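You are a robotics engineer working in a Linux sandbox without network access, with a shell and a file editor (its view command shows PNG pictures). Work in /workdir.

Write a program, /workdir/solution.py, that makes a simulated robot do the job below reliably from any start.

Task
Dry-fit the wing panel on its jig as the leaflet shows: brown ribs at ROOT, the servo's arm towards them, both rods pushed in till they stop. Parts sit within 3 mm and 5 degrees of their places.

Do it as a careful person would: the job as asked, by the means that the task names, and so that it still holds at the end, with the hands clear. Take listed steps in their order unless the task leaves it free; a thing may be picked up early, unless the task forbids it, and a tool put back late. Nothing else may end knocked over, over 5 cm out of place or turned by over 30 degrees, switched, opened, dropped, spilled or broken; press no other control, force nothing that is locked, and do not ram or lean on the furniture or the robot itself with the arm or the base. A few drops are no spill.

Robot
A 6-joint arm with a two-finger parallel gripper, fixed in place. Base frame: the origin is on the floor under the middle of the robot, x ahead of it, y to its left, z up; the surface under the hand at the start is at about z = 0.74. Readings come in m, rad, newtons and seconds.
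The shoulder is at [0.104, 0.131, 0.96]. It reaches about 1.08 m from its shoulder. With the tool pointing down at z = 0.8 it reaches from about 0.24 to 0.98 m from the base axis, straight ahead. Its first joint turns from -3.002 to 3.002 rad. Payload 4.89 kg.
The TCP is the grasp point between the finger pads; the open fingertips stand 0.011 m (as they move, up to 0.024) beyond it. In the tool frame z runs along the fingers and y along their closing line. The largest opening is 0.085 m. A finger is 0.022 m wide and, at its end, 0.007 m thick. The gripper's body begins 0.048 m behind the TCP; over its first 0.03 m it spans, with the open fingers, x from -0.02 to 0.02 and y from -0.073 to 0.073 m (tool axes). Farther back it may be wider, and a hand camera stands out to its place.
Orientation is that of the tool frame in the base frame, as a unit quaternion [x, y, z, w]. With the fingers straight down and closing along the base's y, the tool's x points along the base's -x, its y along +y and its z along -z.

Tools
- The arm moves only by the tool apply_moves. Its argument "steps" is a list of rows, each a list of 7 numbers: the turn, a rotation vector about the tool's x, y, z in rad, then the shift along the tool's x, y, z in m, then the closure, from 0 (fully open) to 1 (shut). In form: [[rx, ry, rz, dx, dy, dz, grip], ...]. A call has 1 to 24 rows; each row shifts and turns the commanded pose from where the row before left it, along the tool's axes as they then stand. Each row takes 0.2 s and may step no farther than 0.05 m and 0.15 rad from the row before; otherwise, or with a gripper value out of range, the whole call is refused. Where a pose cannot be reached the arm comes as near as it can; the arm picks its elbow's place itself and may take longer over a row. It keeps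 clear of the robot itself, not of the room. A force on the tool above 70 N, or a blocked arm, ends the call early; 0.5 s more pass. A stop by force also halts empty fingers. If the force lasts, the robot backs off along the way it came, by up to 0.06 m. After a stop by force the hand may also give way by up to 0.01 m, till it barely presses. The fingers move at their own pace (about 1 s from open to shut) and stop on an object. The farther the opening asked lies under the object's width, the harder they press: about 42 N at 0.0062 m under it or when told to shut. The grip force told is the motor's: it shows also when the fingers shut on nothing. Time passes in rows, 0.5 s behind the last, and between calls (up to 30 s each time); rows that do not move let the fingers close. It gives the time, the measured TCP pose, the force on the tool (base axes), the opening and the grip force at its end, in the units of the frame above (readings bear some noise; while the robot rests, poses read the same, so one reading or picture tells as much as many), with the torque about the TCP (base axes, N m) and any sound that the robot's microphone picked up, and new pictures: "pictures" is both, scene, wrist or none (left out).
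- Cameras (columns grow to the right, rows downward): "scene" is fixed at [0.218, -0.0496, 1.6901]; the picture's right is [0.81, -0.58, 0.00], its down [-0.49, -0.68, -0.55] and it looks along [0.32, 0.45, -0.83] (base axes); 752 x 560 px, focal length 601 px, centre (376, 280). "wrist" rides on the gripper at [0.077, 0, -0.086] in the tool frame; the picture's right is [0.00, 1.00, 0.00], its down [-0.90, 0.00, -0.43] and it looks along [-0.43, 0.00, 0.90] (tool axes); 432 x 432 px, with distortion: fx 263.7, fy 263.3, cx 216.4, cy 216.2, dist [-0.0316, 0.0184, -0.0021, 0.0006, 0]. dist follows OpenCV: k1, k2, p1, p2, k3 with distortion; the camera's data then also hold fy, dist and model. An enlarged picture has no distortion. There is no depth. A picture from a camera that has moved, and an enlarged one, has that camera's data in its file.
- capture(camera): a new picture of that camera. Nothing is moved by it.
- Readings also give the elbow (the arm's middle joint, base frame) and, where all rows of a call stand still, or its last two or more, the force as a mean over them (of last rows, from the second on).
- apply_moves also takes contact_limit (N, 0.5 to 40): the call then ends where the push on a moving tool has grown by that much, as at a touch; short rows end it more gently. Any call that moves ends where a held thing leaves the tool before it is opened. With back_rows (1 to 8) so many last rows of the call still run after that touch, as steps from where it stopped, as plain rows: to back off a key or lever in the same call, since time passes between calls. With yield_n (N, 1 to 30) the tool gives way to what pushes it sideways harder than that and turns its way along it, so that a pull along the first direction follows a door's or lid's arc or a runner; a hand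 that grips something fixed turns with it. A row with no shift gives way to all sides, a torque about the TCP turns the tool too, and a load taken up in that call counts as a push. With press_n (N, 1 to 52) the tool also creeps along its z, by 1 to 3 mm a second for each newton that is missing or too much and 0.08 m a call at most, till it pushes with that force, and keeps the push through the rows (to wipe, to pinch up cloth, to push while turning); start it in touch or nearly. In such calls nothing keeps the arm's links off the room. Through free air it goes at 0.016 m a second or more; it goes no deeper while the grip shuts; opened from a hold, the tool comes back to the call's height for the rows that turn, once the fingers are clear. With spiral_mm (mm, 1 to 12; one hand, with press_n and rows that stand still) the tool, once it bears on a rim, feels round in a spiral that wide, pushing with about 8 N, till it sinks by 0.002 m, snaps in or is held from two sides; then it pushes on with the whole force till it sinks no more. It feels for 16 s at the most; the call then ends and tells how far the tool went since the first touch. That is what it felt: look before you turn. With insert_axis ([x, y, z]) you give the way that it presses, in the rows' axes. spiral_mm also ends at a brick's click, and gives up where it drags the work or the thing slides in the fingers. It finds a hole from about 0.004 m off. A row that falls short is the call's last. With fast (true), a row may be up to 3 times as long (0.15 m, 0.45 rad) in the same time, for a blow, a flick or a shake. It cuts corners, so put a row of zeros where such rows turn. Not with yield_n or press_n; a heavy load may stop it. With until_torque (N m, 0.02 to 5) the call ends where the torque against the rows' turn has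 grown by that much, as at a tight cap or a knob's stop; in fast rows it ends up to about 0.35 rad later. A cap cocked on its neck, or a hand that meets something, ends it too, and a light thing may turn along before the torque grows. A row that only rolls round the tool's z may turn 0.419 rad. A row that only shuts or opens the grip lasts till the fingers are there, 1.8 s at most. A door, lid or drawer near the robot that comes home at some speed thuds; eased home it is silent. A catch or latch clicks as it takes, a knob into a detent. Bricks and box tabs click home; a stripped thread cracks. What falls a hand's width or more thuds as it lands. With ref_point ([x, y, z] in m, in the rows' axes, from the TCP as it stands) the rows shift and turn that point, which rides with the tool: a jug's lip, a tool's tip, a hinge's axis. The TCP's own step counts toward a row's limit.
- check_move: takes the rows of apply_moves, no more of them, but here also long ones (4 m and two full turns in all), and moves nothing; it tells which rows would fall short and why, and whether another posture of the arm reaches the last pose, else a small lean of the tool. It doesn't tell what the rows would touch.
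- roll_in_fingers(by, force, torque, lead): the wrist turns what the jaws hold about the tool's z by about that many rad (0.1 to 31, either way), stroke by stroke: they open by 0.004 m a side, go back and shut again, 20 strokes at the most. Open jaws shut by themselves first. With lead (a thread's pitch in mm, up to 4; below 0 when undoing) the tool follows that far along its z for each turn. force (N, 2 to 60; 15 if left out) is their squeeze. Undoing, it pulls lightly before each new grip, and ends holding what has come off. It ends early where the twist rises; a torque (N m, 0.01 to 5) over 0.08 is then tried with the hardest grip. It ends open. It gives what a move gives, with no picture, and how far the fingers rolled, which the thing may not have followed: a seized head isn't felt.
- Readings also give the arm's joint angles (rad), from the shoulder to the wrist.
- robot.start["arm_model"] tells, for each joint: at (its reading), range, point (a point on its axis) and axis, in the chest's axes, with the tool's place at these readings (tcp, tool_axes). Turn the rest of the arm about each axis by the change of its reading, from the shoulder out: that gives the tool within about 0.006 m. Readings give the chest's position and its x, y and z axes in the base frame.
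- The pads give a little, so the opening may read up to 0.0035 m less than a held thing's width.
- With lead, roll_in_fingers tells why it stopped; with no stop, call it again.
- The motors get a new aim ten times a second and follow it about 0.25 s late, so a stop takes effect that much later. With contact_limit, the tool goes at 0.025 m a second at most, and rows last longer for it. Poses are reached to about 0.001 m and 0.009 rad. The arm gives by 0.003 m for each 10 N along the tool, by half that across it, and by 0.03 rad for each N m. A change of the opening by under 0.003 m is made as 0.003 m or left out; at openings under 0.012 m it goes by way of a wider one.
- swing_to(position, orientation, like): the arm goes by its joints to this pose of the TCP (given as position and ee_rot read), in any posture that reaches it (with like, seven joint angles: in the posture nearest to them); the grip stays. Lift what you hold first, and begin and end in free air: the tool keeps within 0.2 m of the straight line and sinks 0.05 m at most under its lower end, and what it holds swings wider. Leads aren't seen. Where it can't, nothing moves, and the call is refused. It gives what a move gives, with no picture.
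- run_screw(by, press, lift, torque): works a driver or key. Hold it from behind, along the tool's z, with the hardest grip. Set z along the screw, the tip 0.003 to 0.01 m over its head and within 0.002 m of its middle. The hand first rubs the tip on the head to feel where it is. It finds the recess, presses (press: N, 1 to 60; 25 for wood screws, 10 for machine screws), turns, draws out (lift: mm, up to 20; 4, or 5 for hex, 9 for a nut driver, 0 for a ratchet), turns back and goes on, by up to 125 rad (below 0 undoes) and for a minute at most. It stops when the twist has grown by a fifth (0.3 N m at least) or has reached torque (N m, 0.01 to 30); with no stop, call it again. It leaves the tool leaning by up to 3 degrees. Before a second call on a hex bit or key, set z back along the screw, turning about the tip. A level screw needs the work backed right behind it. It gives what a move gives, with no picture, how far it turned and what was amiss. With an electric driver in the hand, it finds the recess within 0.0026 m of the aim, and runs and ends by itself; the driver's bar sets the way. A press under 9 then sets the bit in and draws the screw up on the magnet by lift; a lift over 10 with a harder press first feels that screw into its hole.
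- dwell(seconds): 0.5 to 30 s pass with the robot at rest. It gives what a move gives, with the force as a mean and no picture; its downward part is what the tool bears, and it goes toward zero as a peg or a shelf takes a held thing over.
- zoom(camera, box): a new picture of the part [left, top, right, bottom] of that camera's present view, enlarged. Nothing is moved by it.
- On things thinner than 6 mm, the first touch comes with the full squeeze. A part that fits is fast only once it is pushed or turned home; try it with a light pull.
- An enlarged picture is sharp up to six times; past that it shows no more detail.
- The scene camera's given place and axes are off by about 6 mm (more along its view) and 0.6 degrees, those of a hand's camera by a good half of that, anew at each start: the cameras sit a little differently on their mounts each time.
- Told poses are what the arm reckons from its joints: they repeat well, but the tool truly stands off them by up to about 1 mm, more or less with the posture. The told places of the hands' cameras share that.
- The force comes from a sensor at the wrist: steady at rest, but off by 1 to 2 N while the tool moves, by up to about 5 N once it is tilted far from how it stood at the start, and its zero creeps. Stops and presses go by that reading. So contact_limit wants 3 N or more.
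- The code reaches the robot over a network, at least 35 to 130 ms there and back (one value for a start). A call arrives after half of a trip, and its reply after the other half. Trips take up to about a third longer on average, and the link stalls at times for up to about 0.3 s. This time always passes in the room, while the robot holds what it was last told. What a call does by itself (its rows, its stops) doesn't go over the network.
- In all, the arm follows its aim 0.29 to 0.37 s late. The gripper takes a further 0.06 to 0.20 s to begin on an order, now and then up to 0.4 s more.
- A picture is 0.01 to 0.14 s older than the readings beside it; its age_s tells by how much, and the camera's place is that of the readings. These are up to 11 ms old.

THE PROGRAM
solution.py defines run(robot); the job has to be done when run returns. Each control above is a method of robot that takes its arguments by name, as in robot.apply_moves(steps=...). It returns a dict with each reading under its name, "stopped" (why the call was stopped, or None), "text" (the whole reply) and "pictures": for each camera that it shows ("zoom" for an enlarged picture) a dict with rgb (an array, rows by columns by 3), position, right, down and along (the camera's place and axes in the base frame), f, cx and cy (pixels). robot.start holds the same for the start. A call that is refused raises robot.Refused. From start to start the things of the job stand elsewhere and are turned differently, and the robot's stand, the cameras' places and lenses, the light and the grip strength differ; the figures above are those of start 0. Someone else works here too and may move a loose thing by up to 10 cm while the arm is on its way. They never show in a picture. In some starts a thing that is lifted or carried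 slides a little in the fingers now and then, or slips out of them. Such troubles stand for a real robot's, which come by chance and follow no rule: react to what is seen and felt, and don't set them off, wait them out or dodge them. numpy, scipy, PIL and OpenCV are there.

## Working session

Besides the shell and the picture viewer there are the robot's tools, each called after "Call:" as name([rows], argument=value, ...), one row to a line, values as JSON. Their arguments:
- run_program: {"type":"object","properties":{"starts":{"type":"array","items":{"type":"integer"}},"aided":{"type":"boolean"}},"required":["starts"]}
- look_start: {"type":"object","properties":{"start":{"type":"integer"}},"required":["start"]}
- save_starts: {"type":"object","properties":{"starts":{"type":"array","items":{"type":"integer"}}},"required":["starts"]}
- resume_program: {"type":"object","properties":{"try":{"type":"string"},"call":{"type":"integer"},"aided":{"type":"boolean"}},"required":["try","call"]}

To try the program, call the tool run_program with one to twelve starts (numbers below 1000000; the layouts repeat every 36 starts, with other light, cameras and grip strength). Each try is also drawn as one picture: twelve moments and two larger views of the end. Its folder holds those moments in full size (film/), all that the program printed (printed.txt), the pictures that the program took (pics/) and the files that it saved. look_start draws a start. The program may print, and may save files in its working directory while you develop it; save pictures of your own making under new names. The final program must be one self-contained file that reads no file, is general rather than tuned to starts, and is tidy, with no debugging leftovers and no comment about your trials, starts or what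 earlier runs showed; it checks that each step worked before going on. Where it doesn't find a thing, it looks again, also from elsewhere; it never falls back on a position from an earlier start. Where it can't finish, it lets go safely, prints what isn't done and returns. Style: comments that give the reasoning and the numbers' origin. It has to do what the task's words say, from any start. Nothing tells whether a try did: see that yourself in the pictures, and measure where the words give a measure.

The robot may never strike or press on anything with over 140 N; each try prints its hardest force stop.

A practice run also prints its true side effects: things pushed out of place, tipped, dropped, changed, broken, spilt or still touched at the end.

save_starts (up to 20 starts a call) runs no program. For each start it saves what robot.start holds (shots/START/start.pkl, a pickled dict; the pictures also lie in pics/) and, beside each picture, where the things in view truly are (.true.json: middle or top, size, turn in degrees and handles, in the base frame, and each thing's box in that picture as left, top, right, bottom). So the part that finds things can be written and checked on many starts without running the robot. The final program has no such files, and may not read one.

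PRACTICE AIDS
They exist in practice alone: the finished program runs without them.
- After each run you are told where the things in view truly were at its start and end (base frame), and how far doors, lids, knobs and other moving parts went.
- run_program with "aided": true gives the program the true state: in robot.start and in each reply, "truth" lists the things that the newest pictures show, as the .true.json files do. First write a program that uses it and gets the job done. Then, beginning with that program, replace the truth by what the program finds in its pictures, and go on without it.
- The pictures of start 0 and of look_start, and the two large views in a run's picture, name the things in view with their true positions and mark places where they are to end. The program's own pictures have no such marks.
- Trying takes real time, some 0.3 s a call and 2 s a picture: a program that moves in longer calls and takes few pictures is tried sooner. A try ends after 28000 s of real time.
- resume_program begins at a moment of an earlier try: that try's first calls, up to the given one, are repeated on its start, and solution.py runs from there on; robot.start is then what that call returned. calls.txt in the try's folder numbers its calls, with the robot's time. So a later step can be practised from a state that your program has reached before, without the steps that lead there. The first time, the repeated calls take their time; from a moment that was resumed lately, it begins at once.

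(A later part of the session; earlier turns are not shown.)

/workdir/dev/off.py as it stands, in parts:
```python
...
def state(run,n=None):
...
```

```bash
cd /workdir && sed -n 300,570p src/70_job.py; cat dev/dbg.py dev/drop.py dev/build.sh
```

```text
        kind = part.kind
        thin, small = kind.solid.size[1] < 5, kind.solid.size[0] < 70
        if not (thin or small or part.upright) and self.roll_over(part):
            return
        flat = thin and abs(part.pose[2, 1]) > 0.98

        def pitched(held):
            """The lies that the hand can give it by leaning along the pads, most upright first."""
            lies = [frame((turn("y", degrees) @ DOWN @ held)[:3, :3]) for degrees in range(-60, 61, 6)]
            return sorted(lies, key=lambda lie: -lie[2, 2])

        def surcharge(grip):
            if small:       # let go within 50 degrees of upright, it falls on its foot
                return max(np.degrees(np.arccos(min(pitched(inverse(grip.tool))[0][2, 2], 1))) - 50, 0) / 2
            return 50 * (flat and not grip.balanced)

        grip = choose_grip(self.bench, part, surcharge=surcharge)
        if grip is None:
            self.make_room(part)
            return
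        lie = part.lie
        if not self.take(part, grip):
            self.park()
        elif flat and grip.balanced:
            self.stand_up()
        else:
            self.park(*pitched(self.held) if small else [lie])
        self.let_go()

    # Fitting ---------------------------------------------------------------------------------

    def lower(self, place, depth, force):
        """Lowers the held part until it meets that force. Returns how high it then stands."""
        self.hand.move(shift(z=-depth) @ self.hand.aim, stride=1, contact_limit=force)
        left = self.offsets(place)[1][:, 2].max()
        debug("down", force, left)
        return left

    def set_down(self, place):
        """Lowers the held part into its place. Where it lands on a rim, it is lifted and tried
        again a little to one side."""
        hand, bench, kind = self.hand, self.bench, self.part.kind
        over = shift(z=kind.entry + 2.5) @ place
        # Under this height it stands between its guides, and can be let go and looked at.
        guided = min(0.55 * kind.entry, 4.5)
        self.carry_to(bench.jig @ shift(z=8) @ over)
        self.sight((4, 8, 12), 1.12)
        # Each landing on a rim also tips it a little in the fingers, so the tries are few.
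        for along, across in ((0, 0), (0.3, 0), (0, 0.5), (0, -0.5)):
            self.line_up(over @ shift(along, across), (0.35, 0.35, 1.5), shift(2, 2, 5))
            start = hand.aim
            left = self.lower(place, kind.entry + 7, 4)
            if 1.8 < left < 8.5:
                # It stands on the slots' bevels, which need some 8 N to push the arm aside.
                left = self.lower(place, left + 6, 10)
            if left > guided:
                # Or it is home, and hangs lower in the fingers than was thought.
                self.sight([left] if left < 12 else [], 1.03)
                left = self.offsets(place)[1][:, 2].max()
            if left < guided:
                self.part.let_in = True
                self.let_go()
                return
            hand.move(shift(z=(start - hand.aim)[2, 3]) @ hand.aim, stride=5)
        self.in_doubt = True
        raise Mishap(f"the {kind.name} will not go into its place")

    def thread(self, place):
        """Threads the held rod through the brown ribs as far as the fingers can follow."""
        hand, bench, part = self.hand, self.bench, self.part
        forward, before = bench.jig[:3, 1], shift(y=-ROD_START) @ place
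        self.carry_to(bench.jig @ shift(z=8) @ before)
        self.sight()
        for x, z in ((0, 0), (0, 0), (0, 1.2), (0, -1.2), (1, 0), (-1, 0), (0, 2.5), (0, -2.5)):
            self.line_up(shift(x, 0, z) @ before, (0.45, 1.5, 0.6), shift(*-5 * forward + (2, 0, 2)))
            start = hand.aim
            stop = hand.move(shift(*(ROD_START - ROD_LEFT) * forward) @ start, stride=1.5, contact_limit=6)
            gone = (hand.pose - start)[:3, 3] @ forward
            debug("thread", stop and stop[:40], hand.force, gone)
            self.offsets(place)
            if carry(inverse(bench.jig), part.middle)[1] > place[1, 3] - ROD_LEFT - 8:
                self.let_go()
                return
            hand.move(shift(*-gone * forward) @ hand.aim, stride=4)
        self.in_doubt = True
        raise Mishap(f"the {part.kind.name} will not go through the holes")

    def push_home(self, rod, place):
        """Pushes the rod's tail with the side of the shut fingers until it stops."""
        hand, bench = self.hand, self.bench
        forward = bench.jig[:3, 1]
        x, home, z = carry(place, rod.kind.solid.middle)
        left = home - carry(inverse(bench.jig), rod.middle)[1]
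        # The fingers are 22 mm wide, and start 8 mm behind the tail.
        tips = bench.jig @ shift(x, home - left - ROD_LENGTH / 2 - 19, z - 5)
        behind = min([tips @ turn("z", way) @ DOWN @ shift(z=-fingertip(0)) for way in (-90, 90)],
                     key=lambda pose: abs(posture(pose)[1] - posture(hand.aim)[1]))
        hand.open_to(0)
        bench.go(shift(z=20) @ behind, behind[2, 3] + 60)
        if hand.move(behind, stride=2, contact_limit=4):
            raise Mishap(f"the fingers met something behind the {rod.kind.name}")
        stop = hand.move(shift(*(left + 13) * forward) @ behind, stride=1, contact_limit=5)
        debug("push", stop and stop[:40], hand.force, carry(inverse(bench.jig), hand.pose[:3, 3]))
        short = home - ROD_LENGTH / 2 - 11 - carry(inverse(bench.jig), hand.pose[:3, 3])[1]
        rod.pose = bench.jig @ shift(y=-short) @ place
        rod.let_in = bool(stop) and abs(short) < 3
        back = shift(*-8 * forward) @ hand.aim
        hand.move(back, shift(z=45) @ back, stride=10)

    def misfit(self, part, place):
        """How far the part's ends are off their places along the jig's axes, at most."""
        kind = part.kind
        pose = inverse(self.bench.jig) @ part.pose
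        ends = kind.solid.middle + np.outer((-0.5, 0.5), (kind.solid.size[0], 0, 0))
        if not kind.rod and pose[2, 2] < np.cos(np.radians(8)):
            return np.full(3, np.inf)
        return min((np.abs(carry(pose, way) - carry(place, ends)).max(0)
                    for way in [ends, ends[::-1]][:1 + kind.symmetric]), key=max)

    def seated(self, part, place):
        """Whether the part is in its place. The task allows 3 mm, of which some is kept for the
        error of the look. A rod's nose is hidden, and the white strip looks much like its printed
        outline, so these must also have been felt to go home."""
        if part.kind.rod:
            return part.let_in and (self.misfit(part, place) < (2.5, 5, 3)).all()
        return (part.let_in or part.kind.colours is not WHITE) and self.misfit(part, place).max() < 2.2

    def advance(self, part, place):
        """Takes the next step that brings the part to its place."""
        bench, kind = self.bench, part.kind
        if kind.rod and (self.misfit(part, place) < (3, 60, 4)).all():
            self.push_home(part, place)
            return
        places = [place, place @ turn("z", 180)] if kind.symmetric else [place]
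        goals = [bench.jig @ shift(y=-ROD_LEFT * kind.rod) @ way for way in places]
        grip = choose_grip(bench, part, goals) if part.upright else None
        if grip is None:
            self.lay_ready(part)
            return
        place = places[[goal is grip.goal for goal in goals].index(True)]
        if not self.take(part, grip):
            raise Mishap(f"the {kind.name} sits askew between the fingers")
        if kind.rod:
            self.thread(place)
            self.push_home(part, place)
        else:
            self.set_down(place)

    # The whole ---------------------------------------------------------------------------------

    def fetch(self, kind):
        """The handiest loose part of the kind, as a close look now shows it."""
        bench = self.bench
        loose = [part for part in bench.parts if part.kind is kind and part.place is None]
        # The one last handled comes first. What can't be taken time and again may be no part at
        # all, so another is looked for before that one gets its next turn.
        part = min(loose, default=None, key=lambda part: (
            part.snags // 4, part is not self.last, not part.upright, np.linalg.norm(part.middle - bench.jig[:3, 3])))
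        if part is None:
            return bench.find(kind)
        if part.snags // 4 > part.searches:
            part.searches += 1
            with contextlib.suppress(Lost):
                return bench.find(kind)
        if part.edges and bench.confirm(part):
            return part
        bench.parts.remove(part)
        # If it doesn't turn up now, it may when its like have been taken away.
        with contextlib.suppress(*[Lost] * (len(loose) > 1)):
            return bench.find(kind, part)
        return self.fetch(kind)

    def free_hand(self):
        """After a mishap: lays down what is held, and rises clear."""
        hand = self.hand
        with contextlib.suppress(Trouble):
            if self.part:
                self.check_hold()
                self.park(self.part.lie)
        if self.part:
            self.let_go()
        hand.move(shift(z=max(self.bench.table + 110 - hand.aim[2, 3], 0)) @ hand.aim, stride=15)

    def audit(self):
        """Looks again at the fitted parts. Those that a later part crosses are held by it."""
        bench = self.bench
        fitted = [part for _, place in self.steps for part in bench.parts if part.place is place]
        outlines = [carry(part.place, part.kind.solid.extremes)[:, :2] for part in fitted]
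        for k, (part, outline) in enumerate(zip(fitted, outlines)):
            if not any((later.min(0) < outline.max(0) - 2).all() and (later.max(0) > outline.min(0) + 2).all()
                       for later in outlines[k + 1:]):
                if not (bench.confirm(part) and self.seated(part, part.place)):
                    debug("AUDIT", part.kind.name, self.misfit(part, part.place))
                    part.place = None
        self.in_doubt = False

    def left_to_do(self):
        """The kinds and places that are still to be fitted, in the leaflet's order."""
        return [(kind, place) for kind, place in self.steps
                if not any(part.place is place for part in self.bench.parts)]

    def work_on(self, kind, place):
        """Looks at a part, and either finds it in its place or takes the next step with it."""
        bench = self.bench
        part = self.last = self.fetch(kind)
        debug("seen", self.hand.robot.n, carry(inverse(self.bench.jig), part.middle).round(1), "h%d tilt %d" % (heading(part.bearing), np.degrees(np.arccos(part.pose[2, 2]))), part.edges, part.colour, "mis %.1f" % self.misfit(part, place).max(), seen_truth(self.hand, part))
        debug_dump(self.bench)
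        if self.seated(part, place):
            part.place = place
            return
        part.let_in = False
        # A mishap may have upset what was fitted before. That shows once the jig is clear.
        if self.in_doubt and BARE_BOARD.distance(carry(inverse(bench.jig), part.axis)).min() > 40:
            self.audit()
        else:
            self.advance(part, place)

    def assemble(self):
        """Fits part after part until a last look finds nothing amiss."""
        tries = collections.Counter()
        while self.left_to_do() or self.in_doubt:
            kind, place = (self.left_to_do() or self.steps)[0]
            if not tries[id(place)]: debug("=====", kind.name, self.hand.robot.n)
            tries[id(place)] += 1
            if tries[id(place)] > 30:
                raise Trouble(f"the {kind.name} could not be fitted")
            try:
                if self.left_to_do():
                    self.work_on(kind, place)
                    self.in_doubt |= not self.left_to_do()
                else:
                    self.audit()
            except Mishap as mishap:
                if str(mishap) not in self.mishaps:
                    print(f"Trying again: {mishap}.")
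                self.mishaps.add(str(mishap))
                debug("MISHAP", mishap)
                self.free_hand()

    def withdraw(self):
        """Leaves the hand open and well over everything."""
        hand = self.hand
        if self.bench.clutter:
            self.free_hand()
            with contextlib.suppress(Mishap):
                self.bench.hover(self.bench.jig @ shift(-60, 0, 250) @ DOWN)
        hand.open_to(FULL_GAP)


def run(robot):
    robot = Counting(robot)  # debug
    job = Job(robot)
    try:
        if not debug_resume(job):
            job.bench.calibrate(job.bench.find_jig())
            job.bench.survey([kind for kind, _ in job.steps])
        job.assemble()
        print("The wing panel is dry-fitted.")
    except (Trouble, robot.Refused) as trouble:
        debug("TROUBLE", trouble)
        print(f"Stopped: {trouble}. Not fitted: {', '.join(kind.name for kind, _ in job.left_to_do())}.")
    job.withdraw()
import pickle,time,os,gzip
np.set_printoptions(precision=2,suppress=True,linewidth=200)
def debug(*a):
    with open('log.txt','a') as f: print(*[('%.2f'%x if isinstance(x,float) else x) for x in a],file=f)
class Counting:
    def __init__(s,r): s.r=r; s.n=0; s.truth=None; s.start=r.start; s.Refused=r.Refused
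    def __getattr__(s,k):
        f=getattr(s.r,k)
        def g(**a):
            s.n+=1; r=f(**a)
            if r.get('truth') is not None and k in('capture','zoom'): s.truth=r['truth']
            if 'position' in r and k not in('capture','zoom'):
                with open('moves.txt','a') as o: print(s.n,k,len(a.get('steps',[])),{x:y for x,y in a.items() if x!='steps'},'t=%.1f'%r['time_s'],np.array(r['position'])*1000,'gap %.1f'%(1000*r['finger_gap']),'F',np.array(r['force']),'T',np.array(r['wrist_torque']),r['stopped'] or '',*[l for l in r['text'].split('\n') if 'sound' in l.lower()],file=o)
            return r
        return g
def seen_truth(hand,part):
    T=hand.robot.truth
    if not T: return ''
    T=T['things'] if isinstance(T,dict) else T
    T=[t for t in T if 'centre' in t]
    if not T: return ''
    t=min(T,key=lambda t:np.linalg.norm(np.array(t['centre'])*1000-part.middle))
    return 'TRUE %s %s yaw %s tilt %s'%(t['name'][:8],np.array(t['centre'])*1000-part.middle,t.get('yaw'),t.get('tilt'))
def dump(bench,name):
    h=bench.hand; r=h.robot; h.robot=None; rd=h.reading; h.reading={k:v for k,v in rd.items() if k!='pictures'}
    pickle.dump(dict(jig=bench.jig,mount=h.mount_error,white=h.white,tt=h.table_tint,aim=h.aim,closure=h.closure,
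        clutter=dict(bench.clutter.__dict__,heights=bench.clutter.heights.astype(np.int16)),
        parts=[(p.kind.name,p.pose,p.edges,p.colour,p.place,p.let_in) for p in bench.parts]),gzip.open(name,'wb',1))
    h.robot=r; h.reading=rd
def debug_plan(plan,c):
    cv2.imwrite('plan.png',np.hstack([np.clip(plan.rgb[...,::-1],0,255),np.dstack([np.clip(c.heights+40*c.racks,0,255),np.clip(c.heights,0,255),np.clip(c.heights+60*~c.bare,0,255)])]).astype(np.uint8))
def debug_truth(hand,*parts):
    T=hand.robot.truth
    if not T: return
    T=T['things'] if isinstance(T,dict) else T
    T=[t for t in T if 'centre' in t]
    if not T: return
    t=min(T,key=lambda t:np.linalg.norm(np.array(t['centre'])*1000-parts[0].middle))
    debug('truth',hand.robot.n,t['name'],*[(np.array(t['centre'])*1000-p.middle)@parts[0].pose[:3,:3] for p in parts],t.get('yaw'),t.get('tilt'))
def debug_held(hand,kind,pose):
    T=hand.robot.truth
    if not T: return
    T=T['things'] if isinstance(T,dict) else T
    T=[t for t in T if 'centre' in t]
    t=min(T,key=lambda t:np.linalg.norm(np.array(t['centre'])*1000-carry(pose,kind.solid.middle)))
    with open('held.pk','ab') as f: pickle.dump((hand.robot.n,kind.name,pose,t),f)

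def debug_dump(bench): dump(bench,'s%d.pkl'%bench.hand.robot.n)

def restore(job,name):
    d=pickle.load((gzip.open if open(name,'rb').read(1)==b'\x1f' else open)(name,'rb')); b=job.bench; h=job.hand; K=job.K={k.name:k for k,_ in job.steps}
    b.jig=d['jig']; h.mount_error=d['mount']; h.white=d['white']; h.table_tint=d['tt']; h.aim=d['aim']; h.closure=d['closure']
    b.clutter=Clutter.__new__(Clutter); b.clutter.__dict__=d['clutter']; b.clutter.__dict__.setdefault('wall',b.jig[0,3]+410)
    def place(k,p): return None if p is None else min(k.places,key=lambda q:np.linalg.norm((q-p)[:3,3]))
    b.parts=[Part(K[a[0]],*a[1:4],0.5,place(K[a[0]],a[4]),a[5] if len(a)>5 else a[4] is not None) for a in d['parts']]
def debug_resume(job):
    import glob,re,shutil
    robot=job.hand.robot; t=robot.start['time_s']
    if not t>0: return False
    best=None
    for d in sorted(glob.glob('/workdir/runs/*'))[::-1]:
        if not os.path.exists(d+'/moves.txt') or not os.path.exists(d+'/calls.txt'): continue
        for l in open(d+'/moves.txt'):
            m=re.search(r't=(\S+) \[(.*?)\]',l)
            if abs(float(m[1])-t)<3:
                e=abs(float(m[1])-t)+np.abs(np.array(m[2].split(),float)-job.hand.pose[:3,3]).max()
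                fs=[f for f in glob.glob(d+'/s*.pkl') if int(f.split('/s')[-1][:-4])<=int(l.split()[0])]
                if fs and (best is None or e<best[0]): best=(e,d,int(l.split()[0]),max(fs,key=lambda f:int(f.split('/s')[-1][:-4])))
    e,d,robot.n,name=best; restore(job,name); debug('resumed',e,name,robot.n)
    n=int(name.split('/s')[-1][:-4]); job.hand.aim=job.hand.pose; job.hand.closure=float(np.clip(1-job.hand.gap/85.2,0,1))
    m=re.search(r'seen %d \[(.*?)\]'%n,open(d+'/log.txt').read()); mid=carry(job.bench.jig,np.array(m[1].split(),float))
    job.last=min(job.bench.parts,key=lambda p:np.linalg.norm(p.middle-mid))
    if job.hand.gap<1.5:
        job.last.edges=0; job.in_doubt=True; job.last.pose=shift(*job.hand.pose[:3,3]-(0,0,45))@turn('z',heading(job.hand.pose)+180)@shift(*-job.last.kind.solid.middle)
    count=int(open('/workdir/dev/resume.txt').read().split()[0])
    if count: job.steps=job.steps[:len(job.steps)-len(job.left_to_do())+count]
    debug('=====','resumed'); return True

DROP_P=float(open('/workdir/dev/drop.txt').read().split()[0]); DROP_SALT=int(open('/workdir/dev/drop.txt').read().split()[1]); DROP_KINDS=open('/workdir/dev/drop.txt').read().split()[2:]
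_carry=Job.carry_to
def carry_drop(self,pose):
    if not hasattr(self,'rng'): self.rng=np.random.default_rng([DROP_SALT,int(abs(self.bench.jig[0,3])*1000)]); self.dropped=set()
    hand=self.hand; part=self.part; key=(part.kind.name,len(self.left_to_do()))
    on_jig=np.abs(carry(inverse(self.bench.jig),carry(pose,part.kind.solid.middle))[0])<100
    p=1 if any(k in part.kind.name.replace(' ','_') for k in DROP_KINDS) else DROP_P
    if key in self.dropped or not on_jig: return _carry(self,pose)
    self.dropped.add(key)
    if self.rng.random()>p: return _carry(self,pose)
    move=hand.move
    def cut(*poses,**o):
        rows=hand._rows(poses,40,0.14); k=int(self.rng.integers(1,min(len(rows),22)+1)); hand.move=move
        hand.robot.apply_moves(steps=rows[:k]+[[0.0]*6+[1.0]]); hand.open_to(hand.gap+14); hand.reading=hand.robot.dwell(seconds=1); hand.aim=hand.pose
        hand.move(shift(z=12)@hand.aim); hand.open_to(0)
        debug('DROP',carry(inverse(self.bench.jig),hand.pose[:3,3]).round()); return 'dropped'
    hand.move=cut
    return _carry(self,pose)
Job.carry_to=carry_drop
#!/bin/bash
# build.sh [extra files...]: concatenates src/*.py (+ extras) into solution.py
cd /workdir; cat src/[0-9]*.py "$@" > solution.py; python3 -m py_compile solution.py
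```

```bash
cd /workdir && ls runs | tail -12; python3 dev/sum.py 046_start49 -w260 | tail -30; grep -n "" runs/046_start49/log.txt | tail -50 | cut -c1-220; cat dev/pp.py; cat dev/off.py
```

```text
041_start45
041_start46
041_start47
041_start48
042_start46
043_start47
044_start48
045_start48
046_start49
046_start50
046_start51
046_start52
## 046_start49 drops 2 TROUBLE
= servo tray 206
  210 (163 70 0) h0 t0 e.54: DROP !lost x ? 
  243 (64 27 13) h178 t18 e.52: d0.6 
  266 (-1 0 14) h-179 t1 e.45 m0.4:
= servo 266
  270 (148 212 -5) h52 t0 e.36: 
  290 (148 212 -5) h52 t0 e.35: DROP !lost x x x x x x TROUBLE no further servo is to be seen
290:match servo 0.21/0.72/14 0.20/0.47/8 0.16/0.19/0 0.20/0.57/6 0.23/0.81/19 0.18/0.18/1 0.20/0.29/3 0.18/0.48/5 0.23/0.31/7 0.20/0.06/0 0.20/0.03/0 0.16/0.08/0 0.22/0.15/3 0.18/0.03/0 0.20/0.24/3 0.18/0.10/0 0.24/0.00/
291:match servo 0.32/0.75/59 0.21/0.23/7 0.25/0.27/12 0.24/0.43/18
292:match servo 0.18/0.16/2 0.19/0.23/4 0.19/0.39/8 0.19/0.51/10
293:match servo 0.15/0.20/0 0.19/0.73/9 0.20/0.12/1 0.20/0.55/6 0.19/0.38/4 0.20/0.02/0 0.21/0.24/3 0.19/0.72/9 0.21/0.57/11 0.18/0.15/1 0.23/0.18/3 0.21/0.05/0 0.22/0.30/5 0.20/0.40/5 0.20/0.50/8 0.20/0.19/2 0.22/0.00/0
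294:match servo 0.14/0.38/0 0.14/0.28/0 0.13/0.11/0 0.19/0.36/2 0.19/0.32/3 0.23/0.26/4 0.09/0.39/0 0.15/0.11/0 0.14/0.38/0 0.22/0.26/4 0.23/0.31/5 0.13/0.31/0 0.18/0.21/1 0.11/0.02/0 0.15/0.00/0 0.20/0.05/0 0.12/0.21/0 
295:match servo 0.17/0.03/0
296:match servo 0.16/0.11/0
297:match servo 0.20/0.00/0
298:match servo 0.16/0.10/0
299:try [578.74 410.29 770.76] 0.37 0.7988275 0.76
300:match servo 0.15/0.48/0
301:match servo 0.15/0.47/0 0.16/0.40/2 0.17/0.16/1 0.14/0.02/0 0.11/0.09/0 0.23/0.20/3 0.10/0.15/0 0.10/0.09/0 0.23/0.08/1 0.12/0.39/0 0.16/0.21/0 0.17/0.15/0 0.13/0.15/0 0.11/0.17/0 0.14/0.22/0 0.14/0.30/0 0.09/0.24/0 
302:match servo 0.23/0.22/4
303:novelty 0.5328748
304:refused [582.01 409.14 770.12] 0.23 0.22285585 0.24
305:try [579.11 410.31 762.47] 0.30 0.8516156 0.80
306:match servo 0.18/0.13/1
307:match servo 0.18/0.13/1 0.18/0.13/1 0.14/0.19/0 0.20/0.18/2 0.13/0.13/0 0.19/0.19/1 0.10/0.22/0 0.15/0.16/0 0.19/0.04/0 0.16/0.18/0 0.16/0.25/0 0.22/0.41/3 0.19/0.30/2 0.08/0.20/0 0.08/0.18/0 0.15/0.38/0 0.10/0.27/0 
308:match servo 0.26/0.40/6 0.16/0.51/0 0.08/0.45/0 0.27/0.18/0 0.09/0.20/0 0.18/0.15/0 0.11/0.20/0 0.15/0.17/0 0.20/0.06/0 0.19/0.21/1 0.17/0.34/0 0.24/0.34/2 0.15/0.13/0 0.10/0.17/0 0.14/0.22/0 0.20/0.18/1 0.17/0.05/0 
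309:match servo 0.26/0.42/7
310:novelty 0.23677188
311:refused [578.85 408.19 756.53] 0.26 0.42031163 0.23
312:try [578.62 410.16 750.68] 0.25 0.7803721 0.78
313:match servo 0.12/0.71/0
314:match servo 0.19/0.00/0 0.12/0.01/0 0.22/0.10/0 0.18/0.11/0 0.19/0.60/1 0.25/0.76/6 0.19/0.00/0 0.26/0.00/0 0.17/0.64/1 0.23/0.00/0 0.21/0.00/0 0.19/0.00/0 0.23/0.67/6 0.16/0.00/0 0.22/0.88/7 0.17/0.21/0 0.17/0.00/0 
315:match servo 0.23/0.87/8 0.20/0.11/0 0.16/0.52/0 0.15/0.01/0 0.21/0.03/0 0.26/0.00/0 0.17/0.57/1 0.25/0.00/0 0.21/0.00/0 0.20/0.35/1 0.21/0.00/0 0.23/0.00/0 0.23/0.00/0 0.22/0.00/0 0.21/0.63/3 0.15/0.00/0 0.21/0.00/0 
316:match servo 0.23/0.88/8
317:novelty 0.33053148
318:refused [578.33 409.99 749.68] 0.23 0.87607944 0.20
319:try [584.89 410.49 755.57] 0.22 0.80679435 0.81
320:match servo 0.05/0.54/0
321:match servo 0.08/0.64/0 0.08/0.56/0 0.02/0.33/0 0.17/0.25/0 0.06/0.30/0 0.07/0.26/0 0.06/0.04/0 0.11/0.35/0 0.05/0.06/0 0.09/0.61/0 0.07/0.34/0 0.09/0.39/0 0.14/0.41/0 0.10/0.54/0 0.10/0.69/0 0.06/0.11/0 0.08/0.42/0 
322:match servo 0.18/0.35/0 0.18/0.29/0 0.02/0.67/0 0.11/0.47/0 0.03/0.48/0 0.08/0.42/0 0.07/0.42/0 0.08/0.26/0 0.03/0.55/0 0.07/0.38/0 0.06/0.62/0 0.09/0.62/0 0.08/0.39/0 0.06/0.12/0 0.04/0.47/0 0.08/0.61/0 0.07/0.62/0 
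323:match servo 0.16/0.34/0
324:novelty 0.23969826
325:refused [586.21 409.66 753.91] 0.16 0.33891633 0.17
326:try [579.58 403.15 757.17] 0.20 0.7488376 0.75
327:match servo 0.07/0.37/0
328:match servo 0.08/0.33/0 0.00/0.00/0 0.24/0.06/0 0.06/0.00/0 0.09/0.08/0 0.08/0.29/0 0.08/0.42/0 0.07/0.30/0 0.07/0.05/0 0.09/0.71/0 0.10/0.49/0 0.08/0.48/0 0.08/0.36/0 0.08/0.38/0 0.09/0.52/0 0.10/0.38/0 0.06/0.61/0 
329:match servo 0.20/0.06/0
330:novelty 0.06145442
331:refused [580.33 401.63 756.84] 0.20 0.059262965 0.20
332:try [573.54 413.32 789.67] 0.21 0.5670565 0.51
333:match servo 0.07/0.36/0
334:match servo 0.08/0.49/0 0.07/0.43/0 0.08/0.09/0 0.09/0.21/0 0.06/0.15/0 0.06/0.28/0 0.08/0.13/0 0.09/0.15/0 0.07/0.19/0 0.10/0.38/0 0.07/0.15/0 0.06/0.12/0 0.08/0.25/0 0.06/0.12/0 0.09/0.27/0 0.09/0.21/0 0.08/0.35/0 
335:match servo 0.14/0.50/0 0.11/0.20/0 0.09/0.20/0 0.12/0.37/0 0.07/0.41/0 0.10/0.26/0 0.09/0.20/0 0.16/0.34/1 0.12/0.24/0 0.17/0.28/1 0.10/0.06/0 0.12/0.52/0 0.11/0.07/0 0.10/0.10/0 0.16/0.29/0 0.11/0.08/0 0.08/0.42/0 
336:match servo 0.18/0.24/1
337:novelty 0.26960528
338:refused [574.34 414.24 789.81] 0.18 0.2391831 0.10
339:TROUBLE no further servo is to be seen
import sys; sys.path.insert(0,'/workdir/dev')
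from off import *
# pp.py run:call run:call ... -> montage of the program's pictures at or after these calls
ims=[]
for a in sys.argv[1:]:
    run,c=a.split(':'); j=state(run); c=int(c)
    k=min([x for x in j.files if x>=c],default=max(j.files)); im=Image.open(j.files[k]).convert('RGB'); im.thumbnail((480,480)); ImageDraw.Draw(im).text((4,4),'%s:%d'%(run,k),fill=(255,0,0)); ims.append(im)
montage(ims,min(3,len(ims)))
import sys,json,glob,pickle,time; sys.path.insert(0,'/workdir')
import solution
from solution import *
from PIL import Image,ImageDraw
class FakeRobot:
    start={'ee_rot':[0,1,0,0],'position':[.6,0,1],'finger_gap':.0852}
def load(f,hand,gap=None):
    d=json.load(open(f[:-4]+'.json')); d['rgb']=np.array(Image.open(f).convert('RGB'))
    p=Picture(d,hand); p.file=f
    if gap is not None: p.gap=gap
    return p
NAMES={'root rib':'brown rib','wing joiner rod':'black rod','locating rod':'steel rod'}
KIT={k.name:k for k in make_kit()}
def truth(s):
    out=[]
    for t in json.load(open(glob.glob(f'/workdir/shots/{s%36}/pics/*scene*.true.json')[0]))['things']:
        k=KIT[NAMES.get(t['name'],t['name'])]; yaw=t['yaw']
        if 'rib' in k.name or 'plate' in k.name: yaw+=90
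        if 'trailing' in k.name: yaw+=180
        out.append((k,shift(*np.array(t['centre'])*1000)@turn('z',yaw)@turn('x',-90 if t['tilt']>60 else 0)@shift(*-k.solid.middle),t))
    return out
def draw(p,items,scale=2,crop=None):
    im=Image.fromarray(np.clip(p.rgb,0,255).astype(np.uint8)).resize((p.rgb.shape[1]*scale,p.rgb.shape[0]*scale),Image.BICUBIC); d=ImageDraw.Draw(im)
    for solid,pose,col in items:
        w=carry(pose,solid.points); eye=carry(inverse(pose),p.camera[:3,3])
        w=w[~solid.blocks(solid.points,eye)]
        for u,v in (p.project(w)+.5)*scale-.5: d.point((round(u),round(v)),fill=col)
    return im
def montage(ims,cols,out='/tmp/m1.png'):
    w=max(i.width for i in ims);h=max(i.height for i in ims)
    M=Image.new('RGB',(w*cols,h*((len(ims)+cols-1)//cols)))
    for k,im in enumerate(ims): M.paste(im,(k%cols*w,k//cols*h))
    M.save(out)
np.set_printoptions(precision=2,suppress=True,linewidth=170)
solution.debug=lambda *a: None
import os
def state(run,n=None):
    fs=sorted(glob.glob(f'/workdir/runs/{run}*/s*.pkl'),key=lambda f:int(f.split('/s')[-1][:-4]))
    f=fs[0] if n is None else [x for x in fs if int(x.split('/s')[-1][:-4])<=n][-1]
    job=Job(FakeRobot()); solution.restore(job,f); job.dir=os.path.dirname(f)
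    # picture files by call number
    calls=[l.split() for l in open(job.dir+'/calls.txt')]; calls=[int(c[0]) for c in calls if len(c)>3 and c[3] in('zoom','capture')]
    pics=[p for p in sorted(glob.glob(job.dir+'/pics/*.png'),key=lambda p:int(os.path.basename(p).split('_')[0])) if not os.path.basename(p).startswith('000')]
    job.files=dict(zip(calls[len(calls)-len(pics):],pics))
    gaps={int(l.split()[0]):float(l.split('gap ')[1].split()[0]) for l in open(job.dir+'/moves.txt')}
    job.pic=lambda c: load(job.files[c],job.hand,gaps[max(k for k in gaps if k<c)])
    job.pics=lambda a,b: [job.pic(c) for c in sorted(job.files) if a<=c<=b]
    return job
```

```bash
cd /workdir && python3 -c "
import sys; sys.path.insert(0,'dev')
from off import *
j=state('046_start49',290); print(sorted(k for k in j.files if k>290))
"; grep -n "try \|refused\|DROP" runs/046_start49/log.txt | tail -30 | cut -c1-120;  python3 dev/pp.py 046_start49:308 046_start49:310 046_start49:312 046_start49:314 046_start49:316 046_start49:318
```

```text
[293, 296, 307, 308, 310, 311, 313, 314, 317, 318, 320, 321, 323, 324, 326, 327, 329, 330, 332, 333, 335, 336, 338, 339, 342, 343, 345, 346, 348, 349, 351, 352, 354, 355, 357, 358, 360, 361, 363, 364, 366, 368, 370, 372, 374, 376, 378, 380, 382, 384, 386, 388]
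191:DROP [64. 28. 62.]
218:try [640.83 408.04 756.59] 0.48 0.93758047 0.89
224:refused [641.33 407.96 757.96] 0.36 0.9577768 0.40
225:try [638.62 408.42 774.65] 0.36 0.89148307 0.81
268:DROP [15. 23. 74.]
299:try [578.74 410.29 770.76] 0.37 0.7988275 0.76
304:refused [582.01 409.14 770.12] 0.23 0.22285585 0.24
305:try [579.11 410.31 762.47] 0.30 0.8516156 0.80
311:refused [578.85 408.19 756.53] 0.26 0.42031163 0.23
312:try [578.62 410.16 750.68] 0.25 0.7803721 0.78
318:refused [578.33 409.99 749.68] 0.23 0.87607944 0.20
319:try [584.89 410.49 755.57] 0.22 0.80679435 0.81
325:refused [586.21 409.66 753.91] 0.16 0.33891633 0.17
326:try [579.58 403.15 757.17] 0.20 0.7488376 0.75
331:refused [580.33 401.63 756.84] 0.20 0.059262965 0.20
332:try [573.54 413.32 789.67] 0.21 0.5670565 0.51
338:refused [574.34 414.24 789.81] 0.18 0.2391831 0.10
```

View /tmp/m1.png

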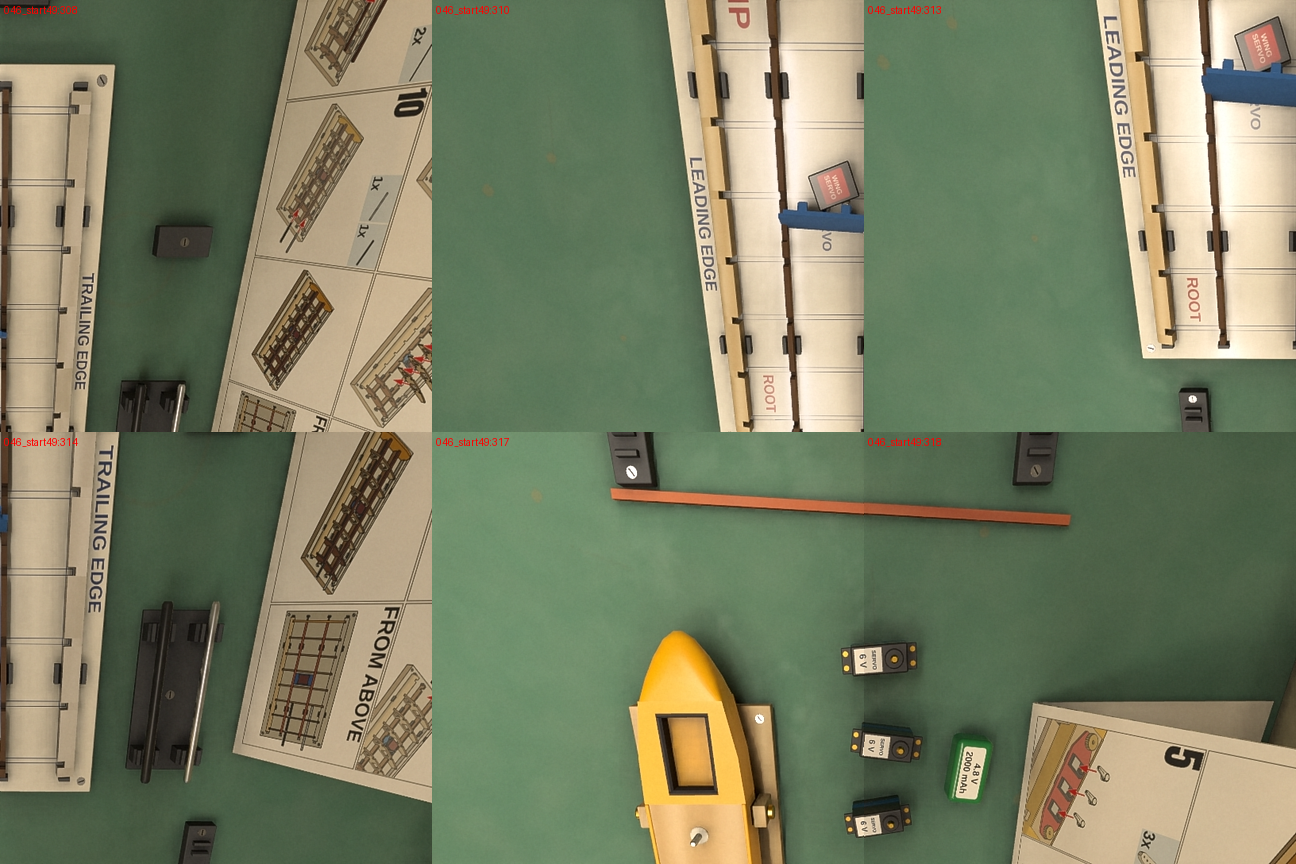

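```bash
cd /workdir && python3 dev/pp.py 046_start49:366 046_start49:368 046_start49:370 046_start49:372 046_start49:374 046_start49:376; python3 dev/sum.py 046_start51 -w400 | tail -12
```

```text
  276 (69 -293 2) h0 t0 e.51: DROP !lost ? 
  313 (56 -270 7) h-7 t0 e.52: 
  331 (56 -270 7) h-7 t0 e.51: d0.5 
  358 (-76 0 8) h-89 t0 e.40 m0.4:
= servo tray 395
  399 (163 70 0) h0 t0 e.52: DROP !lost ? 
  428 (173 42 -7) h0 t0 e.44: 
  456 (173 41 -7) h0 t0 e.42: ! fingers met something on their way down  
  467 (173 41 -7) h0 t0 e.41: ! fingers met something on their way down  
  478 (173 41 -7) h0 t0 e.43: ! fingers met something on their way down  
  489 (173 42 -7) h0 t0 e.43: ! fingers met something on their way down  
  550 (173 42 -7) h0 t0 e.42:
```

View /tmp/m1.png

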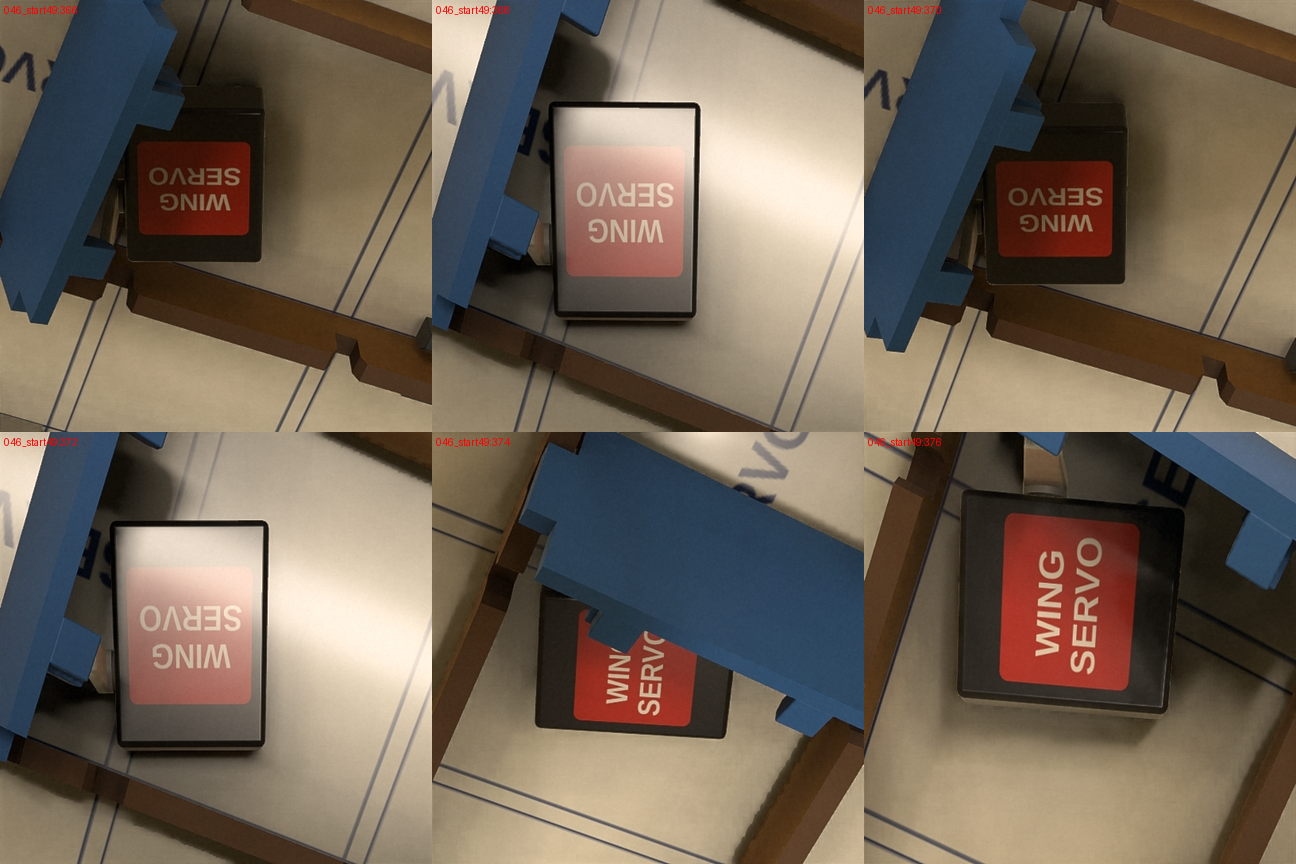

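```bash
cd /workdir && python3 dev/sum.py 046_start52 -w300 | grep -A14 "= brown rib" | head -50; grep -n "seen\|topple\|aside\|DROP\|=====" runs/046_start52/log.txt | sed -n '/brown/,$p' | head -30 | cut -c1-200
```

```text
= brown rib 331
  336 (-5 262 4) h0 t0 e.60: 
  357 (-5 262 4) h0 t0 e.58: DROP !lost ? 
  387 (0 -154 19) h0 t4 e.58 m11.5: d0.0 
  416 (0 -154 13) h0 t0 e.55 m0.6:
= brown rib 416
  422 (-4 378 4) h0 t0 e.62: 
  437 (-5 378 4) h0 t0 e.63: DROP !lost ? 
  467 (-4 254 0) h-1 t89 e.58: 
  482 (-4 254 0) h-1 t89 e.59: ! fingers shut on nothing at the brown rib 
  497 (-4 247 0) h-4 t87 e.41 ERR2: aside pale rib 
  521 (-4 248 0) h-3 t88 e.36 ERR2: 
  545 (-219 2 -2) h90 t2 e.28 
= pale rib 1012
  1017 (-165 0 -4) h89 t0 e.58: DROP !lost ? 
  1047 (-135 -7 -4) h76 t0 e.55: d-0.0 
  1077 (0 -66 14) h0 t0 e.50 m0.3:
= pale rib 1077
  1082 (-5 320 4) h0 t0 e.57: AUDIT brown rib [0.9  1.29 2.49] 
  1107 (1 -110 15) h0 t2 e.27 m2.4 ERR3: DROP !lost ? 
309:===== brown rib 331
322:seen 336 [ -5.3 262.6   4.7] h0 tilt 0 0.60 0.9387006 mis 416.6 TRUE root rib [ 0.76 -0.98 -0.24] yaw -90.0 tilt 0
342:seen 357 [ -5.4 262.8   4. ] h0 tilt 0 0.58 0.9502045 mis 416.8 TRUE root rib [ 0.83 -1.19  0.45] yaw -90.0 tilt 0
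348:DROP [  -5. -154.  102.]
438:seen 387 [  -0.4 -154.1   19.5] h0 tilt 4 0.58 0.93202305 mis 11.5 TRUE root rib [ 0.94 -0.29  0.43] yaw -91.0 tilt 5
464:seen 416 [   0.8 -154.1   13.5] h0 tilt 0 0.55 0.96939224 mis 0.6 TRUE root rib [ 0.65 -0.34  0.41] yaw -90.0 tilt 0
465:===== brown rib 416
478:seen 422 [ -4.9 378.9   4.6] h0 tilt 0 0.62 0.972987 mis 488.9 TRUE root rib [ 0.59 -1.31  0.02] yaw -90.0 tilt 0
498:seen 437 [ -5.2 378.9   4.8] h0 tilt 0 0.63 0.9751204 mis 488.9 TRUE root rib [ 0.89 -1.31 -0.15] yaw -90.0 tilt 0
504:DROP [-10. 266.  96.]
657:seen 467 [ -4.5 254.2   0.4] h-1 tilt 89 0.58 0.7762325 mis inf TRUE root rib [ 0.89 -0.62  0.03] yaw 90.0 tilt 90
677:seen 482 [ -4.3 254.2   0.6] h-1 tilt 89 0.59 0.77308154 mis inf TRUE root rib [ 0.71 -0.61 -0.09] yaw 90.0 tilt 90
704:seen 497 [ -4.4 247.9   0.4] h-4 tilt 87 0.41 0.80659175 mis inf TRUE root rib [ 0.78 -0.32 -2.95] yaw 90.0 tilt 113
717:aside pale rib
735:seen 521 [ -4.4 248.    0.3] h-3 tilt 88 0.36 0.6826638 mis inf TRUE root rib [ 0.78 -0.39 -2.8 ] yaw 90.0 tilt 113
781:seen 545 [-219.1    2.3   -2.8] h90 tilt 2 0.28 0.867638 mis 295.4 TRUE root rib [ 0.96 -1.22 -2.93] yaw -180.0 tilt 171
806:seen 571 [   1.3 -110.1   15.5] h0 tilt 2 0.28 0.8722025 mis 2.8 TRUE root rib [-0.66 -0.3  -3.52] yaw 90.0 tilt 173
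845:seen 609 [   2.3 -110.3   15.8] h0 tilt 2 0.28 0.9106351 mis 3.5 TRUE root rib [-1.74 -0.09 -3.77] yaw 90.0 tilt 173
927:seen 674 [-219.9   -2.1   -3.6] h90 tilt 1 0.29 0.84540284 mis 297.0 TRUE root rib [ 0.71 -0.82 -2.13] yaw -179.0 tilt 171
947:seen 688 [-220.2   -2.    -2.8] h90 tilt 1 0.27 0.87385035 mis 297.1 TRUE root rib [ 0.98 -0.93 -2.95] yaw -179.0 tilt 171
971:seen 712 [   3.2 -110.    15.3] h0 tilt 2 0.30 0.88627803 mis 3.0 TRUE root rib [-1.59 -0.43 -3.27] yaw 90.0 tilt 173
1012:seen 752 [   0.5 -110.5   16.1] h0 tilt 1 0.28 0.8917266 mis 2.3 TRUE root rib [ 0.14 -0.92 -4.08] yaw 90.0 tilt 174
1037:seen 778 [   1.5 -110.4   15.3] h0 tilt 2 0.28 0.88513786 mis 2.7 TRUE root rib [ 0.08 -0.06 -3.35] yaw 90.0 tilt 173
1062:seen 804 [   0.7 -110.1   17. ] h0 tilt 1 0.27 0.88682604 mis 3.4 TRUE root rib [-0.06 -0.33 -4.05] yaw 90.0 tilt 175
1089:seen 832 [   1.  -110.    14.4] h0 tilt 1 0.30 0.8748934 mis 2.4 TRUE root rib [-0.38 -0.46 -2.4 ] yaw 90.0 tilt 173
1119:seen 868 [   1.8 -110.4   16.2] h0 tilt 1 0.28 0.88846 mis 3.1 TRUE root rib [-0.16 -0.03 -4.21] yaw 90.0 tilt 173
1171:seen 914 [   0.8 -109.9   17.1] h0 tilt 1 0.25 0.9026734 mis 3.2 TRUE root rib [-0.18 -0.57 -4.1 ] yaw 90.0 tilt 175
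1200:seen 946 [   2.4 -110.2   15.4] h0 tilt 2 0.29 0.9156858 mis 3.3 TRUE root rib [-1.77 -0.27 -3.45] yaw 90.0 tilt 173
1226:seen 974 [   2.2 -109.9   14.8] h0 tilt 3 0.29 0.89661825 mis 4.0 TRUE root rib [-1.61 -0.54 -2.77] yaw 90.0 tilt 173
1266:seen 1012 [   1.5 -110.5   15. ] h0 tilt 1 0.26 0.90880656 mis 1.0 TRUE root rib [-0.91 -0.89 -2.02] yaw 90.0 tilt 175
```

```bash
cd /workdir && sed -n 677,782p runs/046_start52/log.txt | cut -c1-260 | grep -v redness; python3 dev/pp.py 046_start52:495 046_start52:497 046_start52:519 046_start52:521 046_start52:543 046_start52:545
```

```text
seen 482 [ -4.3 254.2   0.6] h-1 tilt 89 0.59 0.77308154 mis inf TRUE root rib [ 0.71 -0.61 -0.09] yaw 90.0 tilt 90
plan [623.86 537.42 783.73   0.17  11.94  -1.63] 62.47 24.28 19.28
match brown rib 0.63/0.67/61
hover [-0.5   0.13 -0.07  0.06 -0.03 -0.07]
grip None 0.00 19.28 27.40 [0.7 0.4 3.3] [-0.2   0.08  0.64]
MISHAP the fingers shut on nothing at the brown rib
match brown rib 0.20/0.73/17
match brown rib 0.41/0.81/93 0.09/0.65/0 0.07/0.63/0 0.41/0.81/93 0.10/0.60/0 0.11/0.57/0 0.35/0.62/52
match brown rib 0.41/0.81/92 0.07/0.60/0 0.07/0.66/0 0.41/0.81/91 0.10/0.60/0 0.12/0.57/0 0.30/0.52/31
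match brown rib 0.41/0.81/92
seen 497 [ -4.4 247.9   0.4] h-4 tilt 87 0.41 0.80659175 mis inf TRUE root rib [ 0.78 -0.32 -2.95] yaw 90.0 tilt 113
match pale rib 0.51/0.92/217
match pale rib 0.52/0.92/218 0.52/0.92/218 0.20/0.82/25 0.05/0.33/0 0.03/0.28/0 0.04/0.25/0 0.06/0.38/0
match pale rib 0.52/0.92/218
aside pale rib
plan [562.92 512.25 787.67   0.     0.     0.14] 1.60 16.03 4.03
match pale rib 0.58/0.91/120
hover [-0.2  -0.3  -0.06 -0.32  0.01 -0.03]
grip None 4.00 4.03 33.00 [0.5 1.8 0.9] [0.59 0.63 0.84]
match brown rib 0.38/0.68/88
match brown rib 0.36/0.68/79 0.07/0.47/0 0.07/0.44/0 0.36/0.68/81 0.08/0.42/0 0.10/0.46/0 0.22/0.39/16
match brown rib 0.36/0.68/79
seen 521 [ -4.4 248.    0.3] h-3 tilt 88 0.36 0.6826638 mis inf TRUE root rib [ 0.78 -0.39 -2.8 ] yaw 90.0 tilt 113
plan [564.44 528.97 780.21   0.06   1.75  -3.96] 0.81 39.53 27.53
match brown rib 0.33/0.79/33
hover [0.05 0.07 0.17 0.14 0.03 0.02]
grip None 7.20 27.53 37.10 [ 0.  11.7 14.6] [ 0.36  0.51 -0.34]
match brown rib 0.07/0.09/0
match brown rib 0.08/0.10/0 0.14/0.76/0 0.13/0.69/0 0.06/0.12/0 0.05/0.12/0 0.06/0.09/0 0.07/0.13/0
match brown rib 0.17/0.81/8 0.16/0.81/5 0.17/0.79/11 0.06/0.10/0 0.06/0.12/0 0.04/0.09/0 0.08/0.13/0
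match brown rib 0.18/0.83/17 0.20/0.81/28 0.21/0.84/31 0.08/0.14/0 0.06/0.10/0 0.07/0.13/0 0.05/0.13/0
match brown rib 0.28/0.87/76
match brown rib 0.28/0.87/73
match brown rib 0.28/0.87/73 0.26/0.83/61 0.19/0.85/19 0.05/0.12/0 0.11/0.17/0 0.14/0.21/0 0.05/0.10/0
match brown rib 0.28/0.87/72
seen 545 [-219.1    2.3   -2.8] h90 tilt 2 0.28 0.867638 mis 295.4 TRUE root rib [ 0.96 -1.22 -2.93] yaw -180.0 tilt 171
plan [355.06 277.29 773.46  -1.38   1.38  89.8 ] 0.46 16.03 4.03
```

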